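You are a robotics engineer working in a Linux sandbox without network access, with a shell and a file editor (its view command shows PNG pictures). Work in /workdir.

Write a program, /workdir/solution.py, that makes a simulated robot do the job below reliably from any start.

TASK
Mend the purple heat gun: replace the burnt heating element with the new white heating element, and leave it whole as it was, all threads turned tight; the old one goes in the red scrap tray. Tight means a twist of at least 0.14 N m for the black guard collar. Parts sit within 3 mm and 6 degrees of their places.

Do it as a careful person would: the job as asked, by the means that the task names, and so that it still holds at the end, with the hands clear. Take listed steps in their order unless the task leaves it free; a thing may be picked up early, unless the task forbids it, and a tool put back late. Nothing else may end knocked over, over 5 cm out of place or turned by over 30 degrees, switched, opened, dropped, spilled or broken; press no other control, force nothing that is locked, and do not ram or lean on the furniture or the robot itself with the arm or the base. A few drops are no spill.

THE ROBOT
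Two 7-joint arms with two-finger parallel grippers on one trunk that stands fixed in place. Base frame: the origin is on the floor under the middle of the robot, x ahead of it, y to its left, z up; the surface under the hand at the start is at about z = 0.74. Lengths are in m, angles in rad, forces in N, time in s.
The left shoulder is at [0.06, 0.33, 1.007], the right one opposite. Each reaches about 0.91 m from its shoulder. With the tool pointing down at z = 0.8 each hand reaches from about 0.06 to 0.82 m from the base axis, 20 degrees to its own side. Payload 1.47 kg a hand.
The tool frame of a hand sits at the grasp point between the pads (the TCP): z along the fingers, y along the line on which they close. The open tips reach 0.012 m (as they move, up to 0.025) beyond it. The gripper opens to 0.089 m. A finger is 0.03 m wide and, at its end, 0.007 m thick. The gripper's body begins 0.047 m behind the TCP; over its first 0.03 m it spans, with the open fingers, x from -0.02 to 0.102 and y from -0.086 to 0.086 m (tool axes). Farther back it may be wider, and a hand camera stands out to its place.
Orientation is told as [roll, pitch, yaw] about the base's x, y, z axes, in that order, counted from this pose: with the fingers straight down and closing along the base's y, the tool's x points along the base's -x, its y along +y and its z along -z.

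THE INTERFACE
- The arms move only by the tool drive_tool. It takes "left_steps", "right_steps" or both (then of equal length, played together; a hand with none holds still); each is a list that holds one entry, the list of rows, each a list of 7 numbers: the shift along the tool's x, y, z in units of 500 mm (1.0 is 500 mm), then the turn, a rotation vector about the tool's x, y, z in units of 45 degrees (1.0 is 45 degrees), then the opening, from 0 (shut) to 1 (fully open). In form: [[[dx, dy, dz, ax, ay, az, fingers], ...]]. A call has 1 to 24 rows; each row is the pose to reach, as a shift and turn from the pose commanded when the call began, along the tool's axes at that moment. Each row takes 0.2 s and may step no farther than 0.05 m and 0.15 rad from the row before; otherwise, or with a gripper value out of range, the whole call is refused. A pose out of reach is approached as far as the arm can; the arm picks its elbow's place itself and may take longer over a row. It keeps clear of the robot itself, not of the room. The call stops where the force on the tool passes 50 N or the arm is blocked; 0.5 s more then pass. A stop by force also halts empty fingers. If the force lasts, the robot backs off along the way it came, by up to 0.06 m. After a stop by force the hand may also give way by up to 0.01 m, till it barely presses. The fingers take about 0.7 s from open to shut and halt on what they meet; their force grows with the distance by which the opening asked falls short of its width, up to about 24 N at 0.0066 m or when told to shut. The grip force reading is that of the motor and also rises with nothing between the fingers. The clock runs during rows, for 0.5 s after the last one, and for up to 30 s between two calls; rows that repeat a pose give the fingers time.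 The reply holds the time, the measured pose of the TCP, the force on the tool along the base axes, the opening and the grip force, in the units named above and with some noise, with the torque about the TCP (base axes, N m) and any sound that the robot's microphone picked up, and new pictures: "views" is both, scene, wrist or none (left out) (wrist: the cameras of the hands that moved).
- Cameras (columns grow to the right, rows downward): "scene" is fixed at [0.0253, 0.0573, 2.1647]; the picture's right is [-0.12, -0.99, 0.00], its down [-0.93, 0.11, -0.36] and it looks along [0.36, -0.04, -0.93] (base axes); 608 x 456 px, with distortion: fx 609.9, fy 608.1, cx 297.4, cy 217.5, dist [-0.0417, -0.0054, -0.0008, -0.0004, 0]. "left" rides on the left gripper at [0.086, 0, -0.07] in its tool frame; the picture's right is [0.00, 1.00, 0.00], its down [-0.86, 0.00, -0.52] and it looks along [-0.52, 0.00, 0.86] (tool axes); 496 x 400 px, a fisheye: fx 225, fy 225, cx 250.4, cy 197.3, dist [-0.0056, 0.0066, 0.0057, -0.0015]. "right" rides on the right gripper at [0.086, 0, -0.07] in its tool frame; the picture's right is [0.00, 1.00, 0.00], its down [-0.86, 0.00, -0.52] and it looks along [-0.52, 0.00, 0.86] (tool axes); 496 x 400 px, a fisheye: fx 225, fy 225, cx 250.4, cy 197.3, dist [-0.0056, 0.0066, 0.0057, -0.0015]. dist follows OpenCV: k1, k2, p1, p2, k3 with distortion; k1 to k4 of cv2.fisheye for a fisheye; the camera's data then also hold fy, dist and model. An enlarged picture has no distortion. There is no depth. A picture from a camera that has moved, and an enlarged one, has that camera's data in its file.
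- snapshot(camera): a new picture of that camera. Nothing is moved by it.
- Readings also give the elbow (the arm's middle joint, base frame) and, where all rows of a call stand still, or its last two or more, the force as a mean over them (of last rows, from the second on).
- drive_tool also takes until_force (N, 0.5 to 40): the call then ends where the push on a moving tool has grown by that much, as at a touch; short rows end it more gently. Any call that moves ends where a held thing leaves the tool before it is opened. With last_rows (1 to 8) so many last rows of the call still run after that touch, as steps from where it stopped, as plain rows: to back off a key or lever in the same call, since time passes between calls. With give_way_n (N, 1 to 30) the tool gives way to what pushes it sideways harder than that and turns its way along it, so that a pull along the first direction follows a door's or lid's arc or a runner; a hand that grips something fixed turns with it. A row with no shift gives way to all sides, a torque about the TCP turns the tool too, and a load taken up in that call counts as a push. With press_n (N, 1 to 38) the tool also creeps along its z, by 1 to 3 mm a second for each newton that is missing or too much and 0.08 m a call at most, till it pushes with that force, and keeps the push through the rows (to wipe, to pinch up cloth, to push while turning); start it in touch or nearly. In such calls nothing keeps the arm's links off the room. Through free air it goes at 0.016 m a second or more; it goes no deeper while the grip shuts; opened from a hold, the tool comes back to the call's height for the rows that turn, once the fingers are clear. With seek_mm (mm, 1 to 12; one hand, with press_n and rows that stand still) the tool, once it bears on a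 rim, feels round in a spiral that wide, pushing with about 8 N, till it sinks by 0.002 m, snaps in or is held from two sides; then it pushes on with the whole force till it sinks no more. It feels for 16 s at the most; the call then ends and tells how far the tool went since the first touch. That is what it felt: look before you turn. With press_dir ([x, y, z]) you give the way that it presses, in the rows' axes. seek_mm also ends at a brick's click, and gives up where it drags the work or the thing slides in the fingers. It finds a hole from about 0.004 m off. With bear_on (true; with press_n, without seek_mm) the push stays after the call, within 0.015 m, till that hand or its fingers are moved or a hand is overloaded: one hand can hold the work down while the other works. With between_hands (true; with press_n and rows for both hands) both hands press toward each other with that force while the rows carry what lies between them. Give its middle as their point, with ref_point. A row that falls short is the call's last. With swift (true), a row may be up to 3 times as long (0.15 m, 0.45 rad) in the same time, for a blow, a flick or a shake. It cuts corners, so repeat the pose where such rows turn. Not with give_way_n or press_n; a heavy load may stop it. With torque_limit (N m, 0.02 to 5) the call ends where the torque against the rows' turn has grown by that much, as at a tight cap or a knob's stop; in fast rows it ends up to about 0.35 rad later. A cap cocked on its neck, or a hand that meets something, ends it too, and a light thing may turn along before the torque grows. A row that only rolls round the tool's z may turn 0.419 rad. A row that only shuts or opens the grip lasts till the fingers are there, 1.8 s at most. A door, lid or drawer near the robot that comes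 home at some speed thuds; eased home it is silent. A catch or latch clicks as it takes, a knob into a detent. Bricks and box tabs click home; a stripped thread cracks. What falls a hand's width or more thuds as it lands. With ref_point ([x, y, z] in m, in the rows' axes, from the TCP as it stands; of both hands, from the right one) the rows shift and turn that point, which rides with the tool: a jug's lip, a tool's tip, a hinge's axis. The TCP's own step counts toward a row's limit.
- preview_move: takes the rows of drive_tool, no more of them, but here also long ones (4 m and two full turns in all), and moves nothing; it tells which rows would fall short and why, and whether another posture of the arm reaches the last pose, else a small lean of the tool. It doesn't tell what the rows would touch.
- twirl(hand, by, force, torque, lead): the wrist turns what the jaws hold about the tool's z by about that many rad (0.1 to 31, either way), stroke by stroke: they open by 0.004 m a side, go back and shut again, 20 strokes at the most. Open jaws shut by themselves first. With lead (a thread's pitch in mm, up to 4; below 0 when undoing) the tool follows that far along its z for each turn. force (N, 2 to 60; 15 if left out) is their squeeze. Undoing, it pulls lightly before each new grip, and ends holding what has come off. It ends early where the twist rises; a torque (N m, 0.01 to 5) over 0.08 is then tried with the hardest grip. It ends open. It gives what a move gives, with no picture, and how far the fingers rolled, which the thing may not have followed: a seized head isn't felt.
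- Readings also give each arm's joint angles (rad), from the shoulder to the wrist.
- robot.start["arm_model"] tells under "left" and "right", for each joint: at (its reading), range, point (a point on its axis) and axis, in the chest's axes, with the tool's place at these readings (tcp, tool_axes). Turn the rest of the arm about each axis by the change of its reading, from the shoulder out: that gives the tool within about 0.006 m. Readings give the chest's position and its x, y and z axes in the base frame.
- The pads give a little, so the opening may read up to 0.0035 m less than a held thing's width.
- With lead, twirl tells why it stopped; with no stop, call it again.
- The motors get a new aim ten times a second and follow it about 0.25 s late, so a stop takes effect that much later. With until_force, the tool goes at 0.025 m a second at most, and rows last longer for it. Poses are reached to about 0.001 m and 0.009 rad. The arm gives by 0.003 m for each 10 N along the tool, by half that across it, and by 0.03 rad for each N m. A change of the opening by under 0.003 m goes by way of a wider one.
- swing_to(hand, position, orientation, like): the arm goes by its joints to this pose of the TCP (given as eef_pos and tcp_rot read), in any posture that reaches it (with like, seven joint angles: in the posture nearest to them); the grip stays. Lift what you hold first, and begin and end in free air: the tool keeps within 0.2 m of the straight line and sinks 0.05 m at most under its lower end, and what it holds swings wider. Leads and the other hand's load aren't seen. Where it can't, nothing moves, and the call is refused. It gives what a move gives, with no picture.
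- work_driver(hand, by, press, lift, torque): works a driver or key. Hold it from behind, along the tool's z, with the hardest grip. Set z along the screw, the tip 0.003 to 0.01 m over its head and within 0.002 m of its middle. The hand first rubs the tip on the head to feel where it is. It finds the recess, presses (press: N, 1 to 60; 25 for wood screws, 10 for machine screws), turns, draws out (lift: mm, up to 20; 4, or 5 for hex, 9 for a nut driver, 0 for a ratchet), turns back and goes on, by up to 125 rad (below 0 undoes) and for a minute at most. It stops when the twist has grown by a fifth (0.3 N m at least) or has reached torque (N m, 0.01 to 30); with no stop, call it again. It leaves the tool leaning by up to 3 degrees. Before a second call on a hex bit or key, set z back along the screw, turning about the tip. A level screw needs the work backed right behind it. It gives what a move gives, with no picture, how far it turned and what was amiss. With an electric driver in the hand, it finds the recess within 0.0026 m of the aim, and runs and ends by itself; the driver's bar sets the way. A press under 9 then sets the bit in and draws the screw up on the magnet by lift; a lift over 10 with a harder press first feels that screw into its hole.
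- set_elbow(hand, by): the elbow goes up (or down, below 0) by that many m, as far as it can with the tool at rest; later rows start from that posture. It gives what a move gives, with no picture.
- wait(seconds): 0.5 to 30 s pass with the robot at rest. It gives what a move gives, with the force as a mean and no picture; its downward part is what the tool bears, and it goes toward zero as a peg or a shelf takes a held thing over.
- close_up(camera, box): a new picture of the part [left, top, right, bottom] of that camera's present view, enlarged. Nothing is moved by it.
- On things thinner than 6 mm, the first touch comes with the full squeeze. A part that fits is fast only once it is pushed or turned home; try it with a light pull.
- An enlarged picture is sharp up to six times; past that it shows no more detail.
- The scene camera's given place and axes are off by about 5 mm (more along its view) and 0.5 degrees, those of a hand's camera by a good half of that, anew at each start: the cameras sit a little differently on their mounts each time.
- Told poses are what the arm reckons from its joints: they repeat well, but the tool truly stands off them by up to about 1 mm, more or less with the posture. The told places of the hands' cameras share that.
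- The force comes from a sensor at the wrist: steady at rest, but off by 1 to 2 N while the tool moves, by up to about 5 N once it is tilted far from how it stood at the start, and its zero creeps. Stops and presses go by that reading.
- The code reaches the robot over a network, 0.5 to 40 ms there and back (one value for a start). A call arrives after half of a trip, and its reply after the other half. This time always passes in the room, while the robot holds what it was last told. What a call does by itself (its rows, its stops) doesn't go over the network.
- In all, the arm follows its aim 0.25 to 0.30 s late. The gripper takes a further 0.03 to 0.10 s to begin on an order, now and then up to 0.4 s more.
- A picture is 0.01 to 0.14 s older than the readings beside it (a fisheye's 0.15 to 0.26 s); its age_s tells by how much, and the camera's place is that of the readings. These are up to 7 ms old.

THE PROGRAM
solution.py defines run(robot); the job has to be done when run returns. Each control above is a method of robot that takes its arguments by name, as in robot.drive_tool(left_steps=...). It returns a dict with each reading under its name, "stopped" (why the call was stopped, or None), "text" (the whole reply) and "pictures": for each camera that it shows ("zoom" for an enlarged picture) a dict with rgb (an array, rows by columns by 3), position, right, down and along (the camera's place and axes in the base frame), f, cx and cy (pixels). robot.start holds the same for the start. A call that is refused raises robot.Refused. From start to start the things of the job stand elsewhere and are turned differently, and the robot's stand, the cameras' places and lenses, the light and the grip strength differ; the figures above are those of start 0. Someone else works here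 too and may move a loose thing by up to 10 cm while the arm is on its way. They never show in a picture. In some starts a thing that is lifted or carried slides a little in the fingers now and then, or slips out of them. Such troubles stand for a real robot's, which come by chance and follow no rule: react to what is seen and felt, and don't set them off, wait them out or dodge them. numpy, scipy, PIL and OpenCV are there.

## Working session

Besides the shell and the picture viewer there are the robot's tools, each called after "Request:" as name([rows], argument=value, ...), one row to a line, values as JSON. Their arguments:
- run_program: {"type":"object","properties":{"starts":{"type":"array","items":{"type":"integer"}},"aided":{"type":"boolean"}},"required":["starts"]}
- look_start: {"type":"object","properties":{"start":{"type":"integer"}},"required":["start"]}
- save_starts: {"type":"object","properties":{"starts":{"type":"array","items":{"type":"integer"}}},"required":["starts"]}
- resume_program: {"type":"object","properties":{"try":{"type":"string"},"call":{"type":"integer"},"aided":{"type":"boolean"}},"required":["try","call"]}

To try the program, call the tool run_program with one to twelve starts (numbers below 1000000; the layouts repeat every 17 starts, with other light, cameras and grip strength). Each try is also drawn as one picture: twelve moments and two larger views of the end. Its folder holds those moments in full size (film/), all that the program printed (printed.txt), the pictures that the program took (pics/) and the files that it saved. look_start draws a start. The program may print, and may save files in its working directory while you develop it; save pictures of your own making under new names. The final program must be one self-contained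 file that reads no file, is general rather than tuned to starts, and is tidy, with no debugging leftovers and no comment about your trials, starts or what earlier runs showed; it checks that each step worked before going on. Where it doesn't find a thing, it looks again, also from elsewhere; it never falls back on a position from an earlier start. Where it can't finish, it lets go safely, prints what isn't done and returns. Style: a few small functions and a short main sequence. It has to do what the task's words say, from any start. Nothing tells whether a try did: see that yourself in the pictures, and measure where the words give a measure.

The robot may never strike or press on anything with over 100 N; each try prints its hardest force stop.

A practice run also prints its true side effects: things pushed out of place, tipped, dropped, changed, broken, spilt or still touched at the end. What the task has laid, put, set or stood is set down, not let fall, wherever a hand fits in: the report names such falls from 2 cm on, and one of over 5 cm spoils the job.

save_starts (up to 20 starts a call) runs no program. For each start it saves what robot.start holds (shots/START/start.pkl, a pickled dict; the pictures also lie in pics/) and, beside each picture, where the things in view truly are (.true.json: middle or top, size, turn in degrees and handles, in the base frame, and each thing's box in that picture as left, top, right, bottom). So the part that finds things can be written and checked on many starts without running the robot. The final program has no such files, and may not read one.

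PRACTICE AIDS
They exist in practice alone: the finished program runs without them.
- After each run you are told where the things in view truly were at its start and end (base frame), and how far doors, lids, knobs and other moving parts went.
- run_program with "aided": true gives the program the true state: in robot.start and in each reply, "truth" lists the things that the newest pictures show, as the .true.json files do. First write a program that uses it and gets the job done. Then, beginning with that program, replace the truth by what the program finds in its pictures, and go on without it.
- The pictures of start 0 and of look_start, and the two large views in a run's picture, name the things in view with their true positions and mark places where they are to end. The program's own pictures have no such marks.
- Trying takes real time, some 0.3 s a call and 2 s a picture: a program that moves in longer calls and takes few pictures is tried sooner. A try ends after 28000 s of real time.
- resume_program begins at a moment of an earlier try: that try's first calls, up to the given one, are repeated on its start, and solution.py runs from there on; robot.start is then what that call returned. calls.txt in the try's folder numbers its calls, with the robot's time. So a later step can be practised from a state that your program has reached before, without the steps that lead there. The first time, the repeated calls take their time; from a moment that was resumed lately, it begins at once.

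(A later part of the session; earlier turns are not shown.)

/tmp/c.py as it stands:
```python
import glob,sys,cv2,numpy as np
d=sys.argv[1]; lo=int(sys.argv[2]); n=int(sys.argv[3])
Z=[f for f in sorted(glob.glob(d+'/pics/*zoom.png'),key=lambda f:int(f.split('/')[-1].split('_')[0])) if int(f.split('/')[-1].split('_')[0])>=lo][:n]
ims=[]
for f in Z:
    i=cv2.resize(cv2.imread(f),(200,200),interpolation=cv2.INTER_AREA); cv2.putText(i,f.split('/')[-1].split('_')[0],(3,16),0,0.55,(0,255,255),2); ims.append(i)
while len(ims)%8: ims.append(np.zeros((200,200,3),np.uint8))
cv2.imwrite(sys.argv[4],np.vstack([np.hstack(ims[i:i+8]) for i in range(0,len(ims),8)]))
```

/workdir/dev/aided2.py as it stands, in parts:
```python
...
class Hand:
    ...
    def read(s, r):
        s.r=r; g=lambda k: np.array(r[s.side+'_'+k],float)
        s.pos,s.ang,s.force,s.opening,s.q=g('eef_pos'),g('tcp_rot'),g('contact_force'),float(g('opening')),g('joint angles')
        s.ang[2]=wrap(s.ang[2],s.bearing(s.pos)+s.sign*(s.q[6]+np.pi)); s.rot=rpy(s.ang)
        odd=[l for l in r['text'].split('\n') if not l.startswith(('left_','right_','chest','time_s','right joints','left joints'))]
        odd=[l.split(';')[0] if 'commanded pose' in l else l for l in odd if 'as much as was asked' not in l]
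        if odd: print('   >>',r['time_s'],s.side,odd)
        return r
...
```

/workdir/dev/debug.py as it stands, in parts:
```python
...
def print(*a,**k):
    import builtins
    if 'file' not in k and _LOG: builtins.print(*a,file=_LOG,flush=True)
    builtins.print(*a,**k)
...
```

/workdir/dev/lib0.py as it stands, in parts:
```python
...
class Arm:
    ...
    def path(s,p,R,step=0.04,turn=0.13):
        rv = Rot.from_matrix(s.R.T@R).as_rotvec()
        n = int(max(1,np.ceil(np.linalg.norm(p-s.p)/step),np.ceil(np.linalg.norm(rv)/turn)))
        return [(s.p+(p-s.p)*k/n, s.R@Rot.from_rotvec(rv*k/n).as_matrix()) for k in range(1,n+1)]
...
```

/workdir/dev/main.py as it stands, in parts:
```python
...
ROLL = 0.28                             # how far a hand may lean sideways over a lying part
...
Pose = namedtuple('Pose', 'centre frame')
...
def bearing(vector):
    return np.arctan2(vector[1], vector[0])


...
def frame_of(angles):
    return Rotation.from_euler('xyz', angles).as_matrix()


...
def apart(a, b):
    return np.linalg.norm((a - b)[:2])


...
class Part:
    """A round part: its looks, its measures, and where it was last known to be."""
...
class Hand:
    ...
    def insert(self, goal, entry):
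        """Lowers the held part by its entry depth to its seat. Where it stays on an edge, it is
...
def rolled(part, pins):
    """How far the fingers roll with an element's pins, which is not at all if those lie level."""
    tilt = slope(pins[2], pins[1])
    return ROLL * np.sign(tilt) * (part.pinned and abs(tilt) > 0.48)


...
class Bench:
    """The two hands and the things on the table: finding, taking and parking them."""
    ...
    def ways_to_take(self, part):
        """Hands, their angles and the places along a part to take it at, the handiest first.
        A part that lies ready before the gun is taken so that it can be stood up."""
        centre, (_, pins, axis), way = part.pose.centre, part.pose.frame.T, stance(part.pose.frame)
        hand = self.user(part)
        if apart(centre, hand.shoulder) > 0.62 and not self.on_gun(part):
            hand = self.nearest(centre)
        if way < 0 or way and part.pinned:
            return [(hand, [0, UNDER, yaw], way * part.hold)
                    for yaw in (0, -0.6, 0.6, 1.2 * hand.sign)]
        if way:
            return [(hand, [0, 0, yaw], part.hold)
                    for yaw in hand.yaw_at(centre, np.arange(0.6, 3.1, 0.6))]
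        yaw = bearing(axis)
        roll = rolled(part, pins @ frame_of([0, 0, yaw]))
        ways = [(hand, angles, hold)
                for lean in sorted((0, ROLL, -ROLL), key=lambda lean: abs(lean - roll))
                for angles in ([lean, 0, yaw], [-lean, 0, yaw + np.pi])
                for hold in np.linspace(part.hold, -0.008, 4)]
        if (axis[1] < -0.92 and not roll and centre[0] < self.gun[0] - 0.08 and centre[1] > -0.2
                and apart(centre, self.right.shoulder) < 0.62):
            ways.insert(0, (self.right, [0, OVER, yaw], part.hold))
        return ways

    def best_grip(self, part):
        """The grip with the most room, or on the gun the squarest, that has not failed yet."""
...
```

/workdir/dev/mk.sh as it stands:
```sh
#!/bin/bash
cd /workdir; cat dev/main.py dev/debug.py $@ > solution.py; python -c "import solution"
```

```bash
cd /workdir; cp solution.py dev/final_v18.py; python /tmp/c.py runs/049_start198 60 24 dev/m0.png; python - <<'P'
s=open('dev/main.py').read()
def rep(a,b):
    global s
    assert s.count(a)==1,a
    s=s.replace(a,b)
rep('''        A part that lies ready before the gun is taken so that it can be stood up."""
''','''        A part that lies ready before the gun is taken so that it can be stood up, and one that
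        lies far off with the fingers leaning out to it."""
''')
rep("""        yaw = bearing(axis)
        roll = rolled(part, pins @ frame_of([0, 0, yaw]))
""","""        yaw, out = bearing(axis), bearing(centre - hand.shoulder)
        if apart(centre, hand.shoulder) > 0.72:
            return [(hand, [ROLL * np.sin(out - turn), -ROLL * np.cos(out - turn), turn], hold)
                    for turn in (yaw, yaw + np.pi) for hold in (0, -0.008, 0.008)]
        roll = rolled(part, pins @ frame_of([0, 0, yaw]))
""")
open('dev/main.py','w').write(s)
import sys; sys.path.insert(0,'dev')
import main as M, numpy as np
np.set_printoptions(suppress=True,precision=3)
class H:
    def __init__(s,sg): s.sign=sg; s.shoulder=np.array([0.06,0.33*sg,1.007]); s.pos=np.array([0.3,0.4*sg,1.1]); s.angles=np.zeros(3)
b=M.Bench.__new__(M.Bench); b.left,b.right=b.hands=H(1),H(-1); b.gun=np.array([0.595,-0.08,0.93]); b.tray=np.array([0.585,-0.375,0.76]); b.handle=np.array([0,-1.,0]); b.clutter=[]; b.failed=[]; b.fitter=b.right
b.tube=M.Part('t',None,0.0325,0.066,0.899); p=M.Part('w',None,0.026,0.061,0.89,hold=0.012,pinned=True); b.parts=[p]
for a in (28,208,70,110,160):
    p.pose=M.Pose(np.array([0.792,-0.112,0.753]),M.frame_of([0,0,np.radians(a)])@M.LYING)
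    g=b.best_grip(p); print(a,round(g.merit,4),g.hand.sign,g.pos,np.array(g.angles),'back',M.frame_of(g.angles)[:,2],'across.axis %.3f'%(M.frame_of(g.angles)[:,1]@p.pose.frame[:,2]))
P
awk 'length>100' dev/main.py | wc -l
```

```text
28 0.02 -1 [ 0.787 -0.113  0.769] [ 0.055  0.274 -2.653] back [-0.265 -0.078  0.961] across.axis 0.015
208 0.02 -1 [ 0.787 -0.113  0.769] [-0.055 -0.274  0.489] back [-0.265 -0.078  0.961] across.axis 0.015
70 0.02 -1 [ 0.787 -0.113  0.771] [ 0.225  0.167 -1.92 ] back [-0.265 -0.076  0.961] across.axis 0.037
110 0.02 -1 [ 0.787 -0.113  0.772] [ 0.28  -0.017 -1.222] back [-0.265 -0.079  0.961] across.axis -0.005
160 0.02 -1 [ 0.788 -0.113  0.77 ] [ 0.167 -0.225 -0.349] back [-0.263 -0.081  0.961] across.axis -0.037
0
```

View /workdir/dev/m0.png

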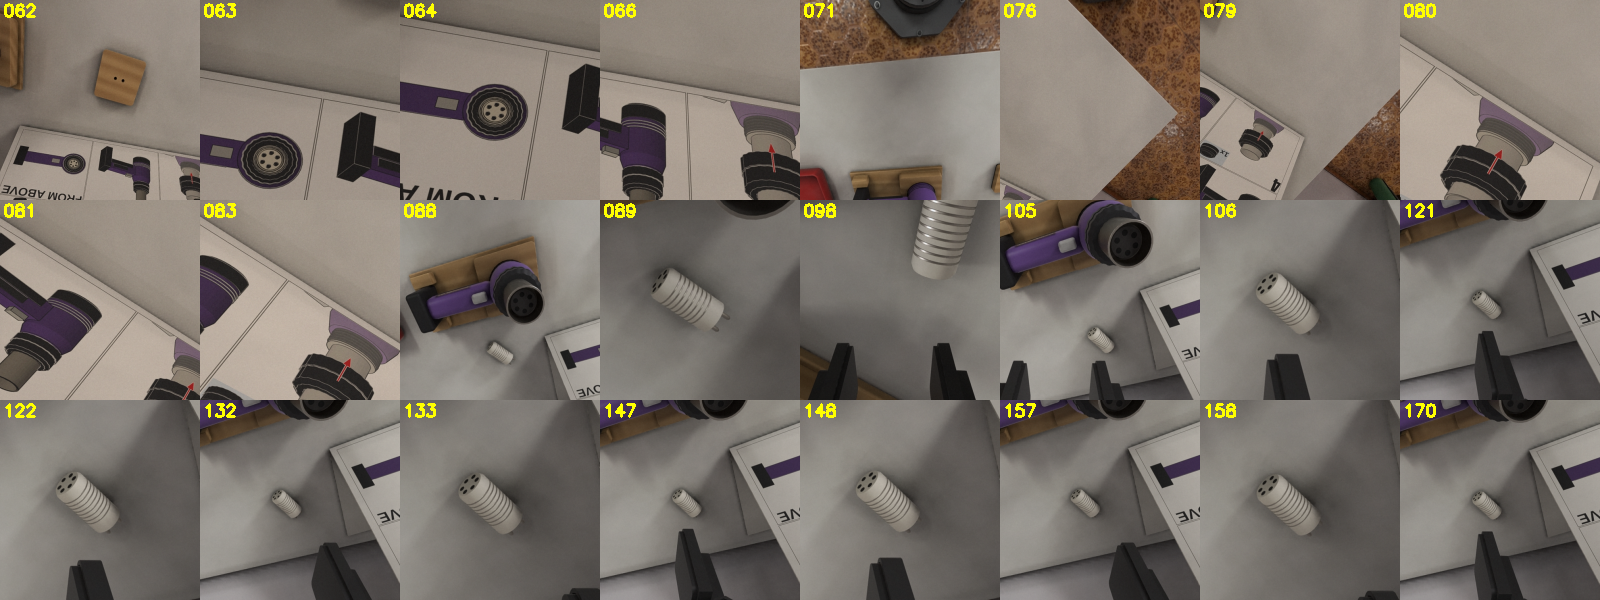

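```bash
cd /workdir; cp dev/main.py dev/main_v19.py; cp dev/main.py solution.py; python -c "import solution"; diff dev/final_v18.py solution.py
```

```text
843c843,844
<         A part that lies ready before the gun is taken so that it can be stood up."""
---
>         A part that lies ready before the gun is taken so that it can be stood up, and one that
>         lies far off with the fingers leaning out to it."""
854c855,858
<         yaw = bearing(axis)
---
>         yaw, out = bearing(axis), bearing(centre - hand.shoulder)
>         if apart(centre, hand.shoulder) > 0.72:
>             return [(hand, [ROLL * np.sin(out - turn), -ROLL * np.cos(out - turn), turn], hold)
>                     for turn in (yaw, yaw + np.pi) for hold in (0, -0.008, 0.008)]
```

Request:
run_program(starts=[198,197,199,200,201,202,203,204,205,206,207])

```text
start 198: the program ran to its end; ended at 720 s after 313 calls; force stops 0; side effects: none; picture: runs/050_start198/film.png
truly, at the start (base frame, m): steel nozzle tube middle [0.595, -0.08, 0.899], turned -90.0 degrees; white heating element middle [0.727, -0.121, 0.753], turned -52.0 degrees; black guard collar middle [0.595, -0.08, 0.87], turned -90.0 degrees; burnt heating element middle [0.595, -0.08, 0.89], turned -90.0 degrees; red scrap tray top [0.585, -0.375, 0.744], turned -90.0 degrees; purple heat gun middle [0.595, -0.137, 0.81], turned -90.0 degrees; spares block middle [0.585, 0.13, 0.749], turned -90.0 degrees; red scrap tray middle [0.585, -0.375, 0.757], turned -90.0 degrees
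truly, at the end (base frame, m): steel nozzle tube middle [0.595, -0.081, 0.899], turned -111.0 degrees; white heating element middle [0.596, -0.081, 0.89], turned 89.0 degrees; black guard collar middle [0.596, -0.081, 0.87], turned -118.0 degrees; burnt heating element middle [0.584, -0.37, 0.757], turned -180.0 degrees; red scrap tray top [0.585, -0.375, 0.744], turned -90.0 degrees; red scrap tray middle [0.585, -0.375, 0.757], turned -90.0 degrees

start 197: the program ran to its end; ended at 605 s after 271 calls; force stops 0; side effects: none; picture: runs/050_start197/film.png
truly, at the start (base frame, m): steel nozzle tube middle [0.595, 0.07, 0.899], turned -90.0 degrees; white heating element middle [0.392, 0.207, 0.753], turned -27.0 degrees; black guard collar middle [0.595, 0.07, 0.87], turned -90.0 degrees; burnt heating element middle [0.595, 0.07, 0.89], turned -90.0 degrees; red scrap tray top [0.585, -0.225, 0.744], turned -90.0 degrees; purple heat gun middle [0.595, 0.014, 0.81], turned -90.0 degrees; red scrap tray middle [0.585, -0.225, 0.757], turned -90.0 degrees
truly, at the end (base frame, m): steel nozzle tube middle [0.595, 0.071, 0.899], turned -90.0 degrees; white heating element middle [0.596, 0.071, 0.89], turned 90.0 degrees; black guard collar middle [0.596, 0.071, 0.87], turned 75.0 degrees; burnt heating element middle [0.591, -0.22, 0.757], turned 180.0 degrees; red scrap tray top [0.585, -0.225, 0.744], turned -90.0 degrees

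start 199: the program ran to its end; ended at 661 s after 301 calls; force stops 0; side effects: none; picture: runs/050_start199/film.png
truly, at the start (base frame, m): steel nozzle tube middle [0.545, -0.03, 0.899], turned -90.0 degrees; white heating element middle [0.537, 0.281, 0.753], turned -28.0 degrees; black guard collar middle [0.545, -0.03, 0.87], turned -90.0 degrees; burnt heating element middle [0.545, -0.03, 0.89], turned -90.0 degrees; red scrap tray top [0.535, -0.325, 0.744], turned -90.0 degrees; purple heat gun middle [0.545, -0.086, 0.81], turned -90.0 degrees; spares block middle [0.535, 0.18, 0.749], turned -90.0 degrees
truly, at the end (base frame, m): steel nozzle tube middle [0.546, -0.031, 0.899], turned -113.0 degrees; white heating element middle [0.546, -0.03, 0.89], turned 90.0 degrees; black guard collar middle [0.546, -0.03, 0.87], turned -128.0 degrees; burnt heating element middle [0.537, -0.323, 0.757], turned 180.0 degrees; red scrap tray top [0.535, -0.325, 0.744], turned -90.0 degrees; red scrap tray middle [0.535, -0.325, 0.757], turned -90.0 degrees

start 200: the program ran to its end; ended at 655 s after 295 calls; force stops 0; side effects: none; picture: runs/050_start200/film.png
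truly, at the start (base frame, m): steel nozzle tube middle [0.545, -0.03, 0.899], turned -90.0 degrees; white heating element middle [0.605, 0.202, 0.753], turned -14.0 degrees; black guard collar middle [0.545, -0.03, 0.87], turned -90.0 degrees; burnt heating element middle [0.545, -0.03, 0.89], turned -90.0 degrees; red scrap tray top [0.535, -0.325, 0.744], turned -90.0 degrees; spares block middle [0.535, 0.18, 0.749], turned -90.0 degrees; purple heat gun middle [0.545, -0.087, 0.81], turned -90.0 degrees; red scrap tray middle [0.535, -0.325, 0.757], turned -90.0 degrees; heat gun leaflet middle [0.763, 0.227, 0.873], turned -90.0 degrees
truly, at the end (base frame, m): steel nozzle tube middle [0.545, -0.03, 0.899], turned -111.0 degrees; white heating element middle [0.546, -0.031, 0.89], turned 91.0 degrees; black guard collar middle [0.546, -0.031, 0.87], turned -125.0 degrees; burnt heating element middle [0.537, -0.321, 0.757], turned -180.0 degrees; red scrap tray top [0.535, -0.325, 0.744], turned -90.0 degrees; red scrap tray middle [0.535, -0.325, 0.757], turned -90.0 degrees

start 201: the program ran to its end; ended at 633 s after 288 calls; force stops 0; side effects: none; picture: runs/050_start201/film.png
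truly, at the start (base frame, m): steel nozzle tube middle [0.595, 0.12, 0.899], turned -90.0 degrees; white heating element middle [0.423, 0.183, 0.753], turned -102.0 degrees; black guard collar middle [0.595, 0.12, 0.87], turned -90.0 degrees; burnt heating element middle [0.595, 0.12, 0.89], turned -90.0 degrees; red scrap tray top [0.585, -0.175, 0.744], turned -90.0 degrees; spares block middle [0.585, 0.33, 0.749], turned -90.0 degrees; purple heat gun middle [0.595, 0.063, 0.81], turned -90.0 degrees
truly, at the end (base frame, m): steel nozzle tube middle [0.595, 0.119, 0.899], turned -91.0 degrees; white heating element middle [0.595, 0.119, 0.89], turned 91.0 degrees; black guard collar middle [0.595, 0.119, 0.87], turned 66.0 degrees; burnt heating element middle [0.586, -0.171, 0.757], turned -180.0 degrees; red scrap tray top [0.585, -0.175, 0.744], turned -90.0 degrees; spares block middle [0.585, 0.33, 0.749], turned -90.0 degrees

start 202: the program ran to its end; ended at 712 s after 323 calls; force stops 0; side effects: none; picture: runs/050_start202/film.png
truly, at the start (base frame, m): steel nozzle tube middle [0.545, 0.02, 0.899], turned -90.0 degrees; white heating element middle [0.423, 0.24, 0.753], turned -55.0 degrees; black guard collar middle [0.545, 0.02, 0.87], turned -90.0 degrees; burnt heating element middle [0.545, 0.02, 0.89], turned -90.0 degrees; red scrap tray top [0.535, -0.275, 0.744], turned -90.0 degrees; spares block middle [0.516, 0.239, 0.749], turned -61.0 degrees; purple heat gun middle [0.545, -0.036, 0.81], turned -90.0 degrees; heat gun leaflet middle [0.736, 0.285, 0.873], turned -90.0 degrees
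truly, at the end (base frame, m): steel nozzle tube middle [0.545, 0.021, 0.899], turned -83.0 degrees; white heating element middle [0.545, 0.02, 0.89], turned 90.0 degrees; black guard collar middle [0.545, 0.02, 0.87], turned 81.0 degrees; burnt heating element middle [0.542, -0.27, 0.757], turned 179.0 degrees; red scrap tray top [0.535, -0.275, 0.744], turned -90.0 degrees; red scrap tray middle [0.535, -0.275, 0.757], turned -90.0 degrees; spares block middle [0.516, 0.239, 0.749], turned -61.0 degrees

start 203: the program ran to its end; ended at 659 s after 310 calls; force stops 0; side effects: none; picture: runs/050_start203/film.png
truly, at the start (base frame, m): steel nozzle tube middle [0.645, -0.03, 0.899], turned -90.0 degrees; white heating element middle [0.592, 0.27, 0.753], turned -44.0 degrees; black guard collar middle [0.645, -0.03, 0.87], turned -90.0 degrees; burnt heating element middle [0.645, -0.03, 0.89], turned -90.0 degrees; red scrap tray top [0.635, -0.325, 0.744], turned -90.0 degrees; purple heat gun middle [0.645, -0.087, 0.81], turned -90.0 degrees; red scrap tray middle [0.635, -0.325, 0.757], turned -90.0 degrees
truly, at the end (base frame, m): steel nozzle tube middle [0.646, -0.031, 0.899], turned -102.0 degrees; white heating element middle [0.646, -0.031, 0.89], turned 89.0 degrees; black guard collar middle [0.646, -0.031, 0.87], turned -114.0 degrees; burnt heating element middle [0.639, -0.32, 0.757], turned -180.0 degrees; red scrap tray top [0.636, -0.325, 0.744], turned -90.0 degrees

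start 204: the program ran to its end; ended at 648 s after 298 calls; force stops 0; side effects: none; picture: runs/050_start204/film.png
truly, at the start (base frame, m): steel nozzle tube middle [0.595, -0.08, 0.899], turned -90.0 degrees; white heating element middle [0.503, -0.054, 0.753], turned -177.0 degrees; black guard collar middle [0.595, -0.08, 0.87], turned -90.0 degrees; red scrap tray top [0.585, -0.375, 0.744], turned -90.0 degrees; spares block middle [0.585, 0.13, 0.749], turned -90.0 degrees; purple heat gun middle [0.595, -0.137, 0.81], turned -90.0 degrees; heat gun leaflet middle [0.778, 0.204, 0.873], turned -97.0 degrees; red scrap tray middle [0.585, -0.375, 0.757], turned -90.0 degrees
truly, at the end (base frame, m): steel nozzle tube middle [0.596, -0.081, 0.899], turned -103.0 degrees; white heating element middle [0.596, -0.081, 0.89], turned 90.0 degrees; black guard collar middle [0.596, -0.081, 0.87], turned -118.0 degrees; burnt heating element middle [0.59, -0.369, 0.757], turned 180.0 degrees; red scrap tray top [0.585, -0.375, 0.744], turned -90.0 degrees; red scrap tray middle [0.585, -0.375, 0.757], turned -90.0 degrees

start 205: the program ran to its end; ended at 822 s after 361 calls; force stops 1, the hardest at 50 N; side effects: none; picture: runs/050_start205/film.png
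truly, at the start (base frame, m): steel nozzle tube middle [0.545, 0.02, 0.899], turned -90.0 degrees; white heating element middle [0.429, -0.053, 0.753], turned -174.0 degrees; black guard collar middle [0.545, 0.02, 0.87], turned -90.0 degrees; burnt heating element middle [0.545, 0.02, 0.89], turned -90.0 degrees; red scrap tray top [0.535, -0.275, 0.744], turned -90.0 degrees; purple heat gun middle [0.545, -0.037, 0.81], turned -90.0 degrees; spares block middle [0.535, 0.23, 0.749], turned -90.0 degrees
truly, at the end (base frame, m): steel nozzle tube middle [0.545, 0.019, 0.899], turned -83.0 degrees; white heating element middle [0.545, 0.019, 0.89], turned 91.0 degrees; black guard collar middle [0.545, 0.019, 0.87], turned 46.0 degrees; burnt heating element middle [0.534, -0.271, 0.757], turned 180.0 degrees; red scrap tray top [0.535, -0.275, 0.744], turned -90.0 degrees; red scrap tray middle [0.535, -0.275, 0.757], turned -90.0 degrees
Trouble: the left hand was stopped: stopped in row 1 (left hand): the force on the tool passed its limit at 50 N (the readings are from after the stop); the commanded pose is now the measured one

start 206: the program ran to its end; ended at 708 s after 315 calls; force stops 0; side effects: none; picture: runs/050_start206/film.png
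truly, at the start (base frame, m): steel nozzle tube middle [0.545, 0.07, 0.899], turned -90.0 degrees; white heating element middle [0.359, 0.208, 0.753], turned 89.0 degrees; black guard collar middle [0.545, 0.07, 0.87], turned -90.0 degrees; burnt heating element middle [0.545, 0.07, 0.89], turned -90.0 degrees; red scrap tray top [0.535, -0.225, 0.744], turned -90.0 degrees; purple heat gun middle [0.545, 0.014, 0.81], turned -90.0 degrees; red scrap tray middle [0.535, -0.225, 0.757], turned -90.0 degrees; spares block middle [0.535, 0.28, 0.749], turned -90.0 degrees; heat gun leaflet middle [0.722, 0.225, 0.873], turned -87.0 degrees
truly, at the end (base frame, m): steel nozzle tube middle [0.545, 0.069, 0.899], turned -95.0 degrees; white heating element middle [0.545, 0.069, 0.89], turned 90.0 degrees; black guard collar middle [0.545, 0.069, 0.87], turned 69.0 degrees; burnt heating element middle [0.535, -0.221, 0.757], turned 180.0 degrees; red scrap tray top [0.535, -0.225, 0.744], turned -90.0 degrees; spares block middle [0.535, 0.28, 0.749], turned -90.0 degrees

start 207: the program ran to its end; ended at 820 s after 372 calls; force stops 0; side effects: none; picture: runs/050_start207/film.png
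truly, at the start (base frame, m): steel nozzle tube middle [0.645, 0.07, 0.899], turned -90.0 degrees; white heating element middle [0.53, 0.375, 0.753], turned 3.0 degrees; black guard collar middle [0.645, 0.07, 0.87], turned -90.0 degrees; burnt heating element middle [0.645, 0.07, 0.89], turned -90.0 degrees; red scrap tray top [0.635, -0.225, 0.744], turned -90.0 degrees; spares block middle [0.635, 0.28, 0.749], turned -90.0 degrees; purple heat gun middle [0.645, 0.014, 0.81], turned -90.0 degrees
truly, at the end (base frame, m): steel nozzle tube middle [0.645, 0.069, 0.899], turned -83.0 degrees; white heating element middle [0.645, 0.069, 0.89], turned 89.0 degrees; black guard collar middle [0.645, 0.069, 0.87], turned 75.0 degrees; burnt heating element middle [0.636, -0.218, 0.757], turned 180.0 degrees; red scrap tray top [0.635, -0.225, 0.744], turned -90.0 degrees
Trouble: the tube slipped out of the fingers
Trouble: the white element slipped out of the fingers
Trouble: the white element slipped out of the fingers
```

View /workdir/runs/050_start205/film.png

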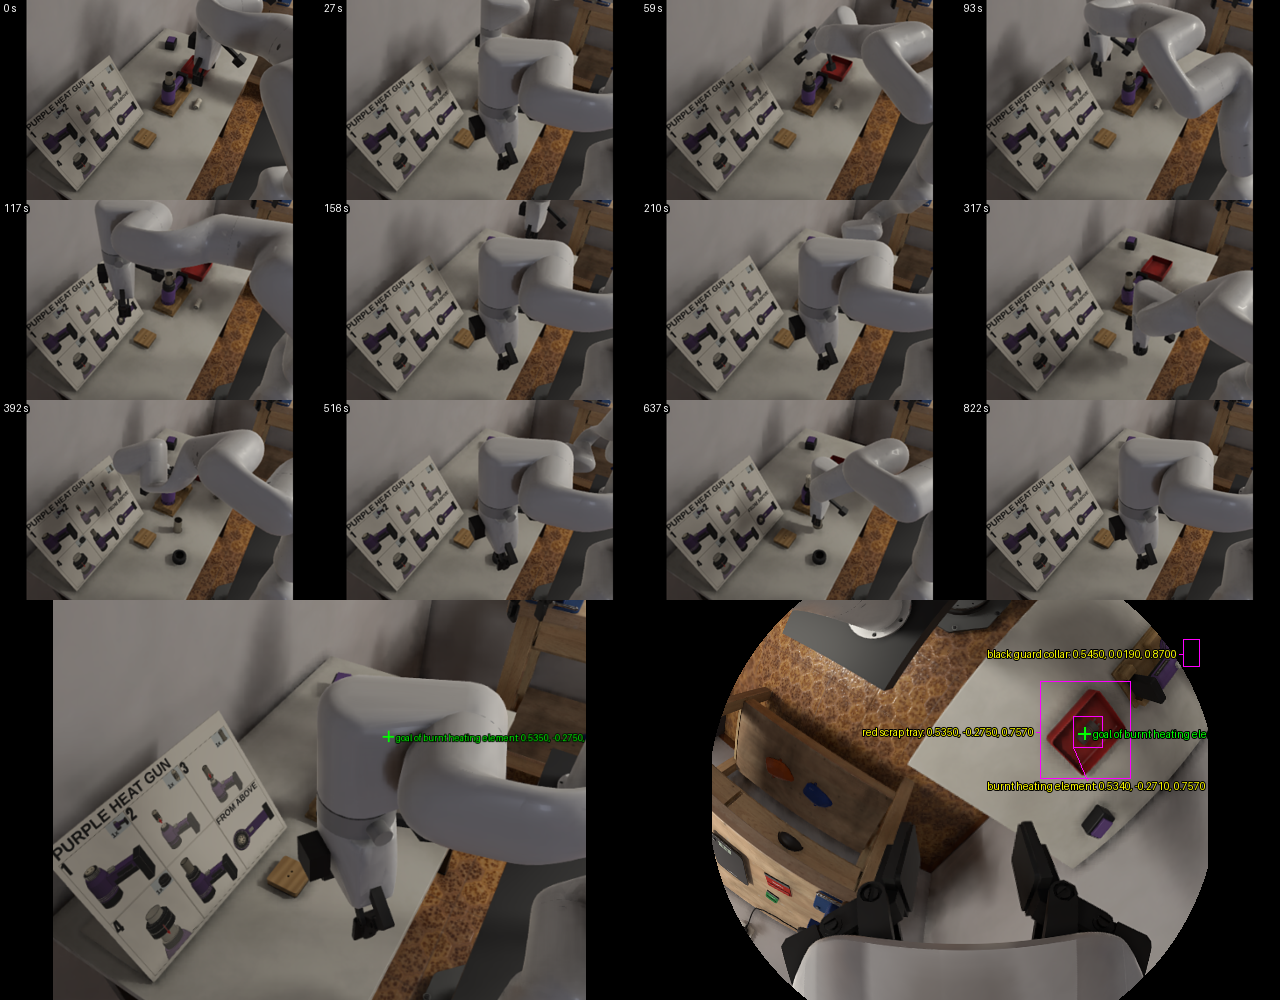

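```bash
cd /workdir; grep twirl runs/050_start205/calls.txt; sed -n '255,361p' runs/050_start205/calls.txt | awk '{printf "%s:%s:%s  ", $1,$2,$4}'; echo; python /tmp/c.py runs/050_start205 140 48 dev/m0.png; cmp solution.py runs/050_start205/solution.py && echo same
```

```text
120 295.7 s twirl
349 806.0 s twirl
255:578.0:drive_tool  256:582.3:drive_tool  257:584.7:drive_tool  258:584.7:close_up  259:585.0:close_up  260:586.8:close_up  261:589.9:drive_tool  262:589.9:close_up  263:591.5:close_up  264:593.3:drive_tool  265:594.3:drive_tool  266:596.9:drive_tool  267:598.5:drive_tool  268:599.7:drive_tool  269:601.0:drive_tool  270:602.2:drive_tool  271:603.9:drive_tool  272:605.1:drive_tool  273:606.4:drive_tool  274:608.8:swing_to  275:612.0:drive_tool  276:614.1:drive_tool  277:614.1:close_up  278:616.0:drive_tool  279:617.5:drive_tool  280:618.3:drive_tool  281:619.8:drive_tool  282:627.4:drive_tool  283:627.4:close_up  284:629.3:drive_tool  285:630.2:drive_tool  286:631.2:drive_tool  287:633.5:drive_tool  288:635.2:drive_tool  289:636.9:drive_tool  290:638.9:drive_tool  291:640.6:drive_tool  292:640.6:close_up  293:641.8:close_up  294:643.7:drive_tool  295:649.0:drive_tool  296:651.6:drive_tool  297:652.7:drive_tool  298:655.9:drive_tool  299:655.9:close_up  300:657.4:drive_tool  301:659.0:drive_tool  302:659.7:drive_tool  303:661.8:drive_tool  304:661.8:close_up  305:663.4:drive_tool  306:665.1:drive_tool  307:665.9:drive_tool  308:668.0:drive_tool  309:676.2:drive_tool  310:676.2:close_up  311:678.0:drive_tool  312:679.0:drive_tool  313:679.9:drive_tool  314:682.3:drive_tool  315:683.1:drive_tool  316:684.3:drive_tool  317:686.0:drive_tool  318:688.0:drive_tool  319:689.3:drive_tool  320:689.3:close_up  321:692.5:close_up  322:697.6:drive_tool  323:699.6:drive_tool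  324:699.6:close_up  325:701.2:drive_tool  326:702.9:drive_tool  327:703.7:drive_tool  328:706.0:drive_tool  329:714.3:drive_tool  330:714.3:close_up  331:716.3:drive_tool  332:718.6:drive_tool  333:720.0:drive_tool  334:721.7:drive_tool  335:723.7:drive_tool  336:726.0:drive_tool  337:726.0:close_up  338:728.0:close_up  339:730.2:drive_tool  340:735.5:drive_tool  341:737.6:drive_tool  342:739.3:drive_tool  343:741.1:drive_tool  344:742.5:drive_tool  345:743.6:drive_tool  346:744.6:drive_tool  347:745.5:drive_tool  348:746.6:drive_tool  349:806.0:twirl  350:807.0:drive_tool  351:808.7:drive_tool  352:810.9:drive_tool  353:813.0:drive_tool  354:815.1:drive_tool  355:815.1:close_up  356:815.6:close_up  357:817.1:drive_tool  358:818.7:drive_tool  359:819.4:drive_tool  360:820.8:drive_tool  361:822.4:swing_to  
same
```

View /workdir/dev/m0.png

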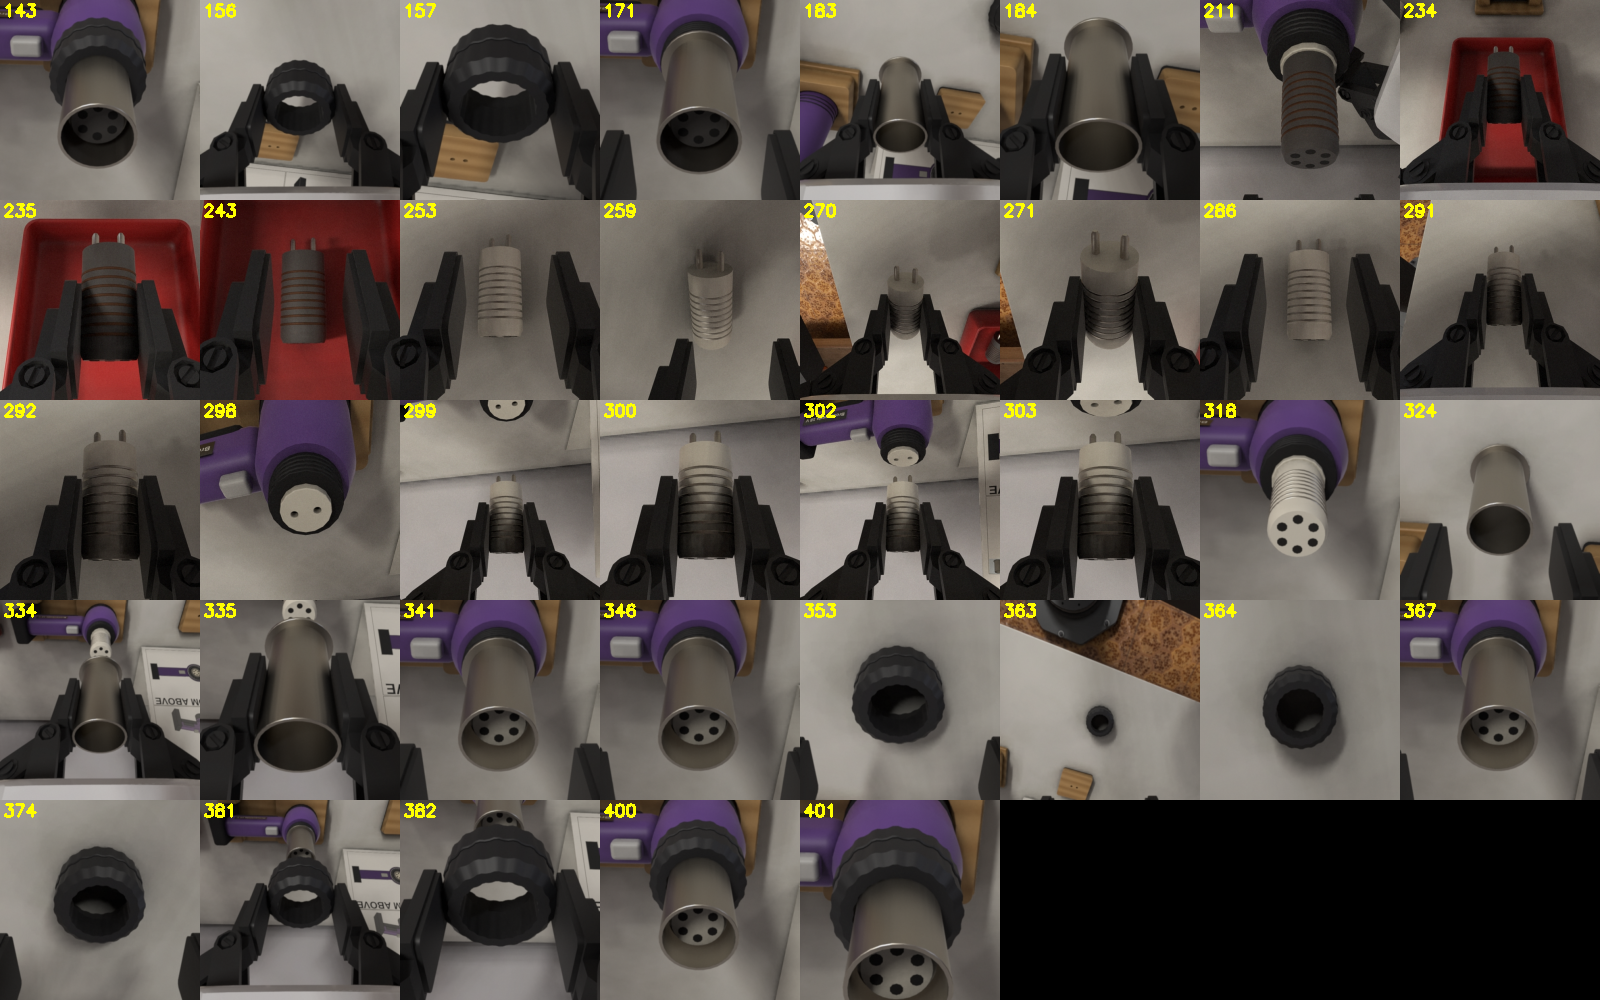

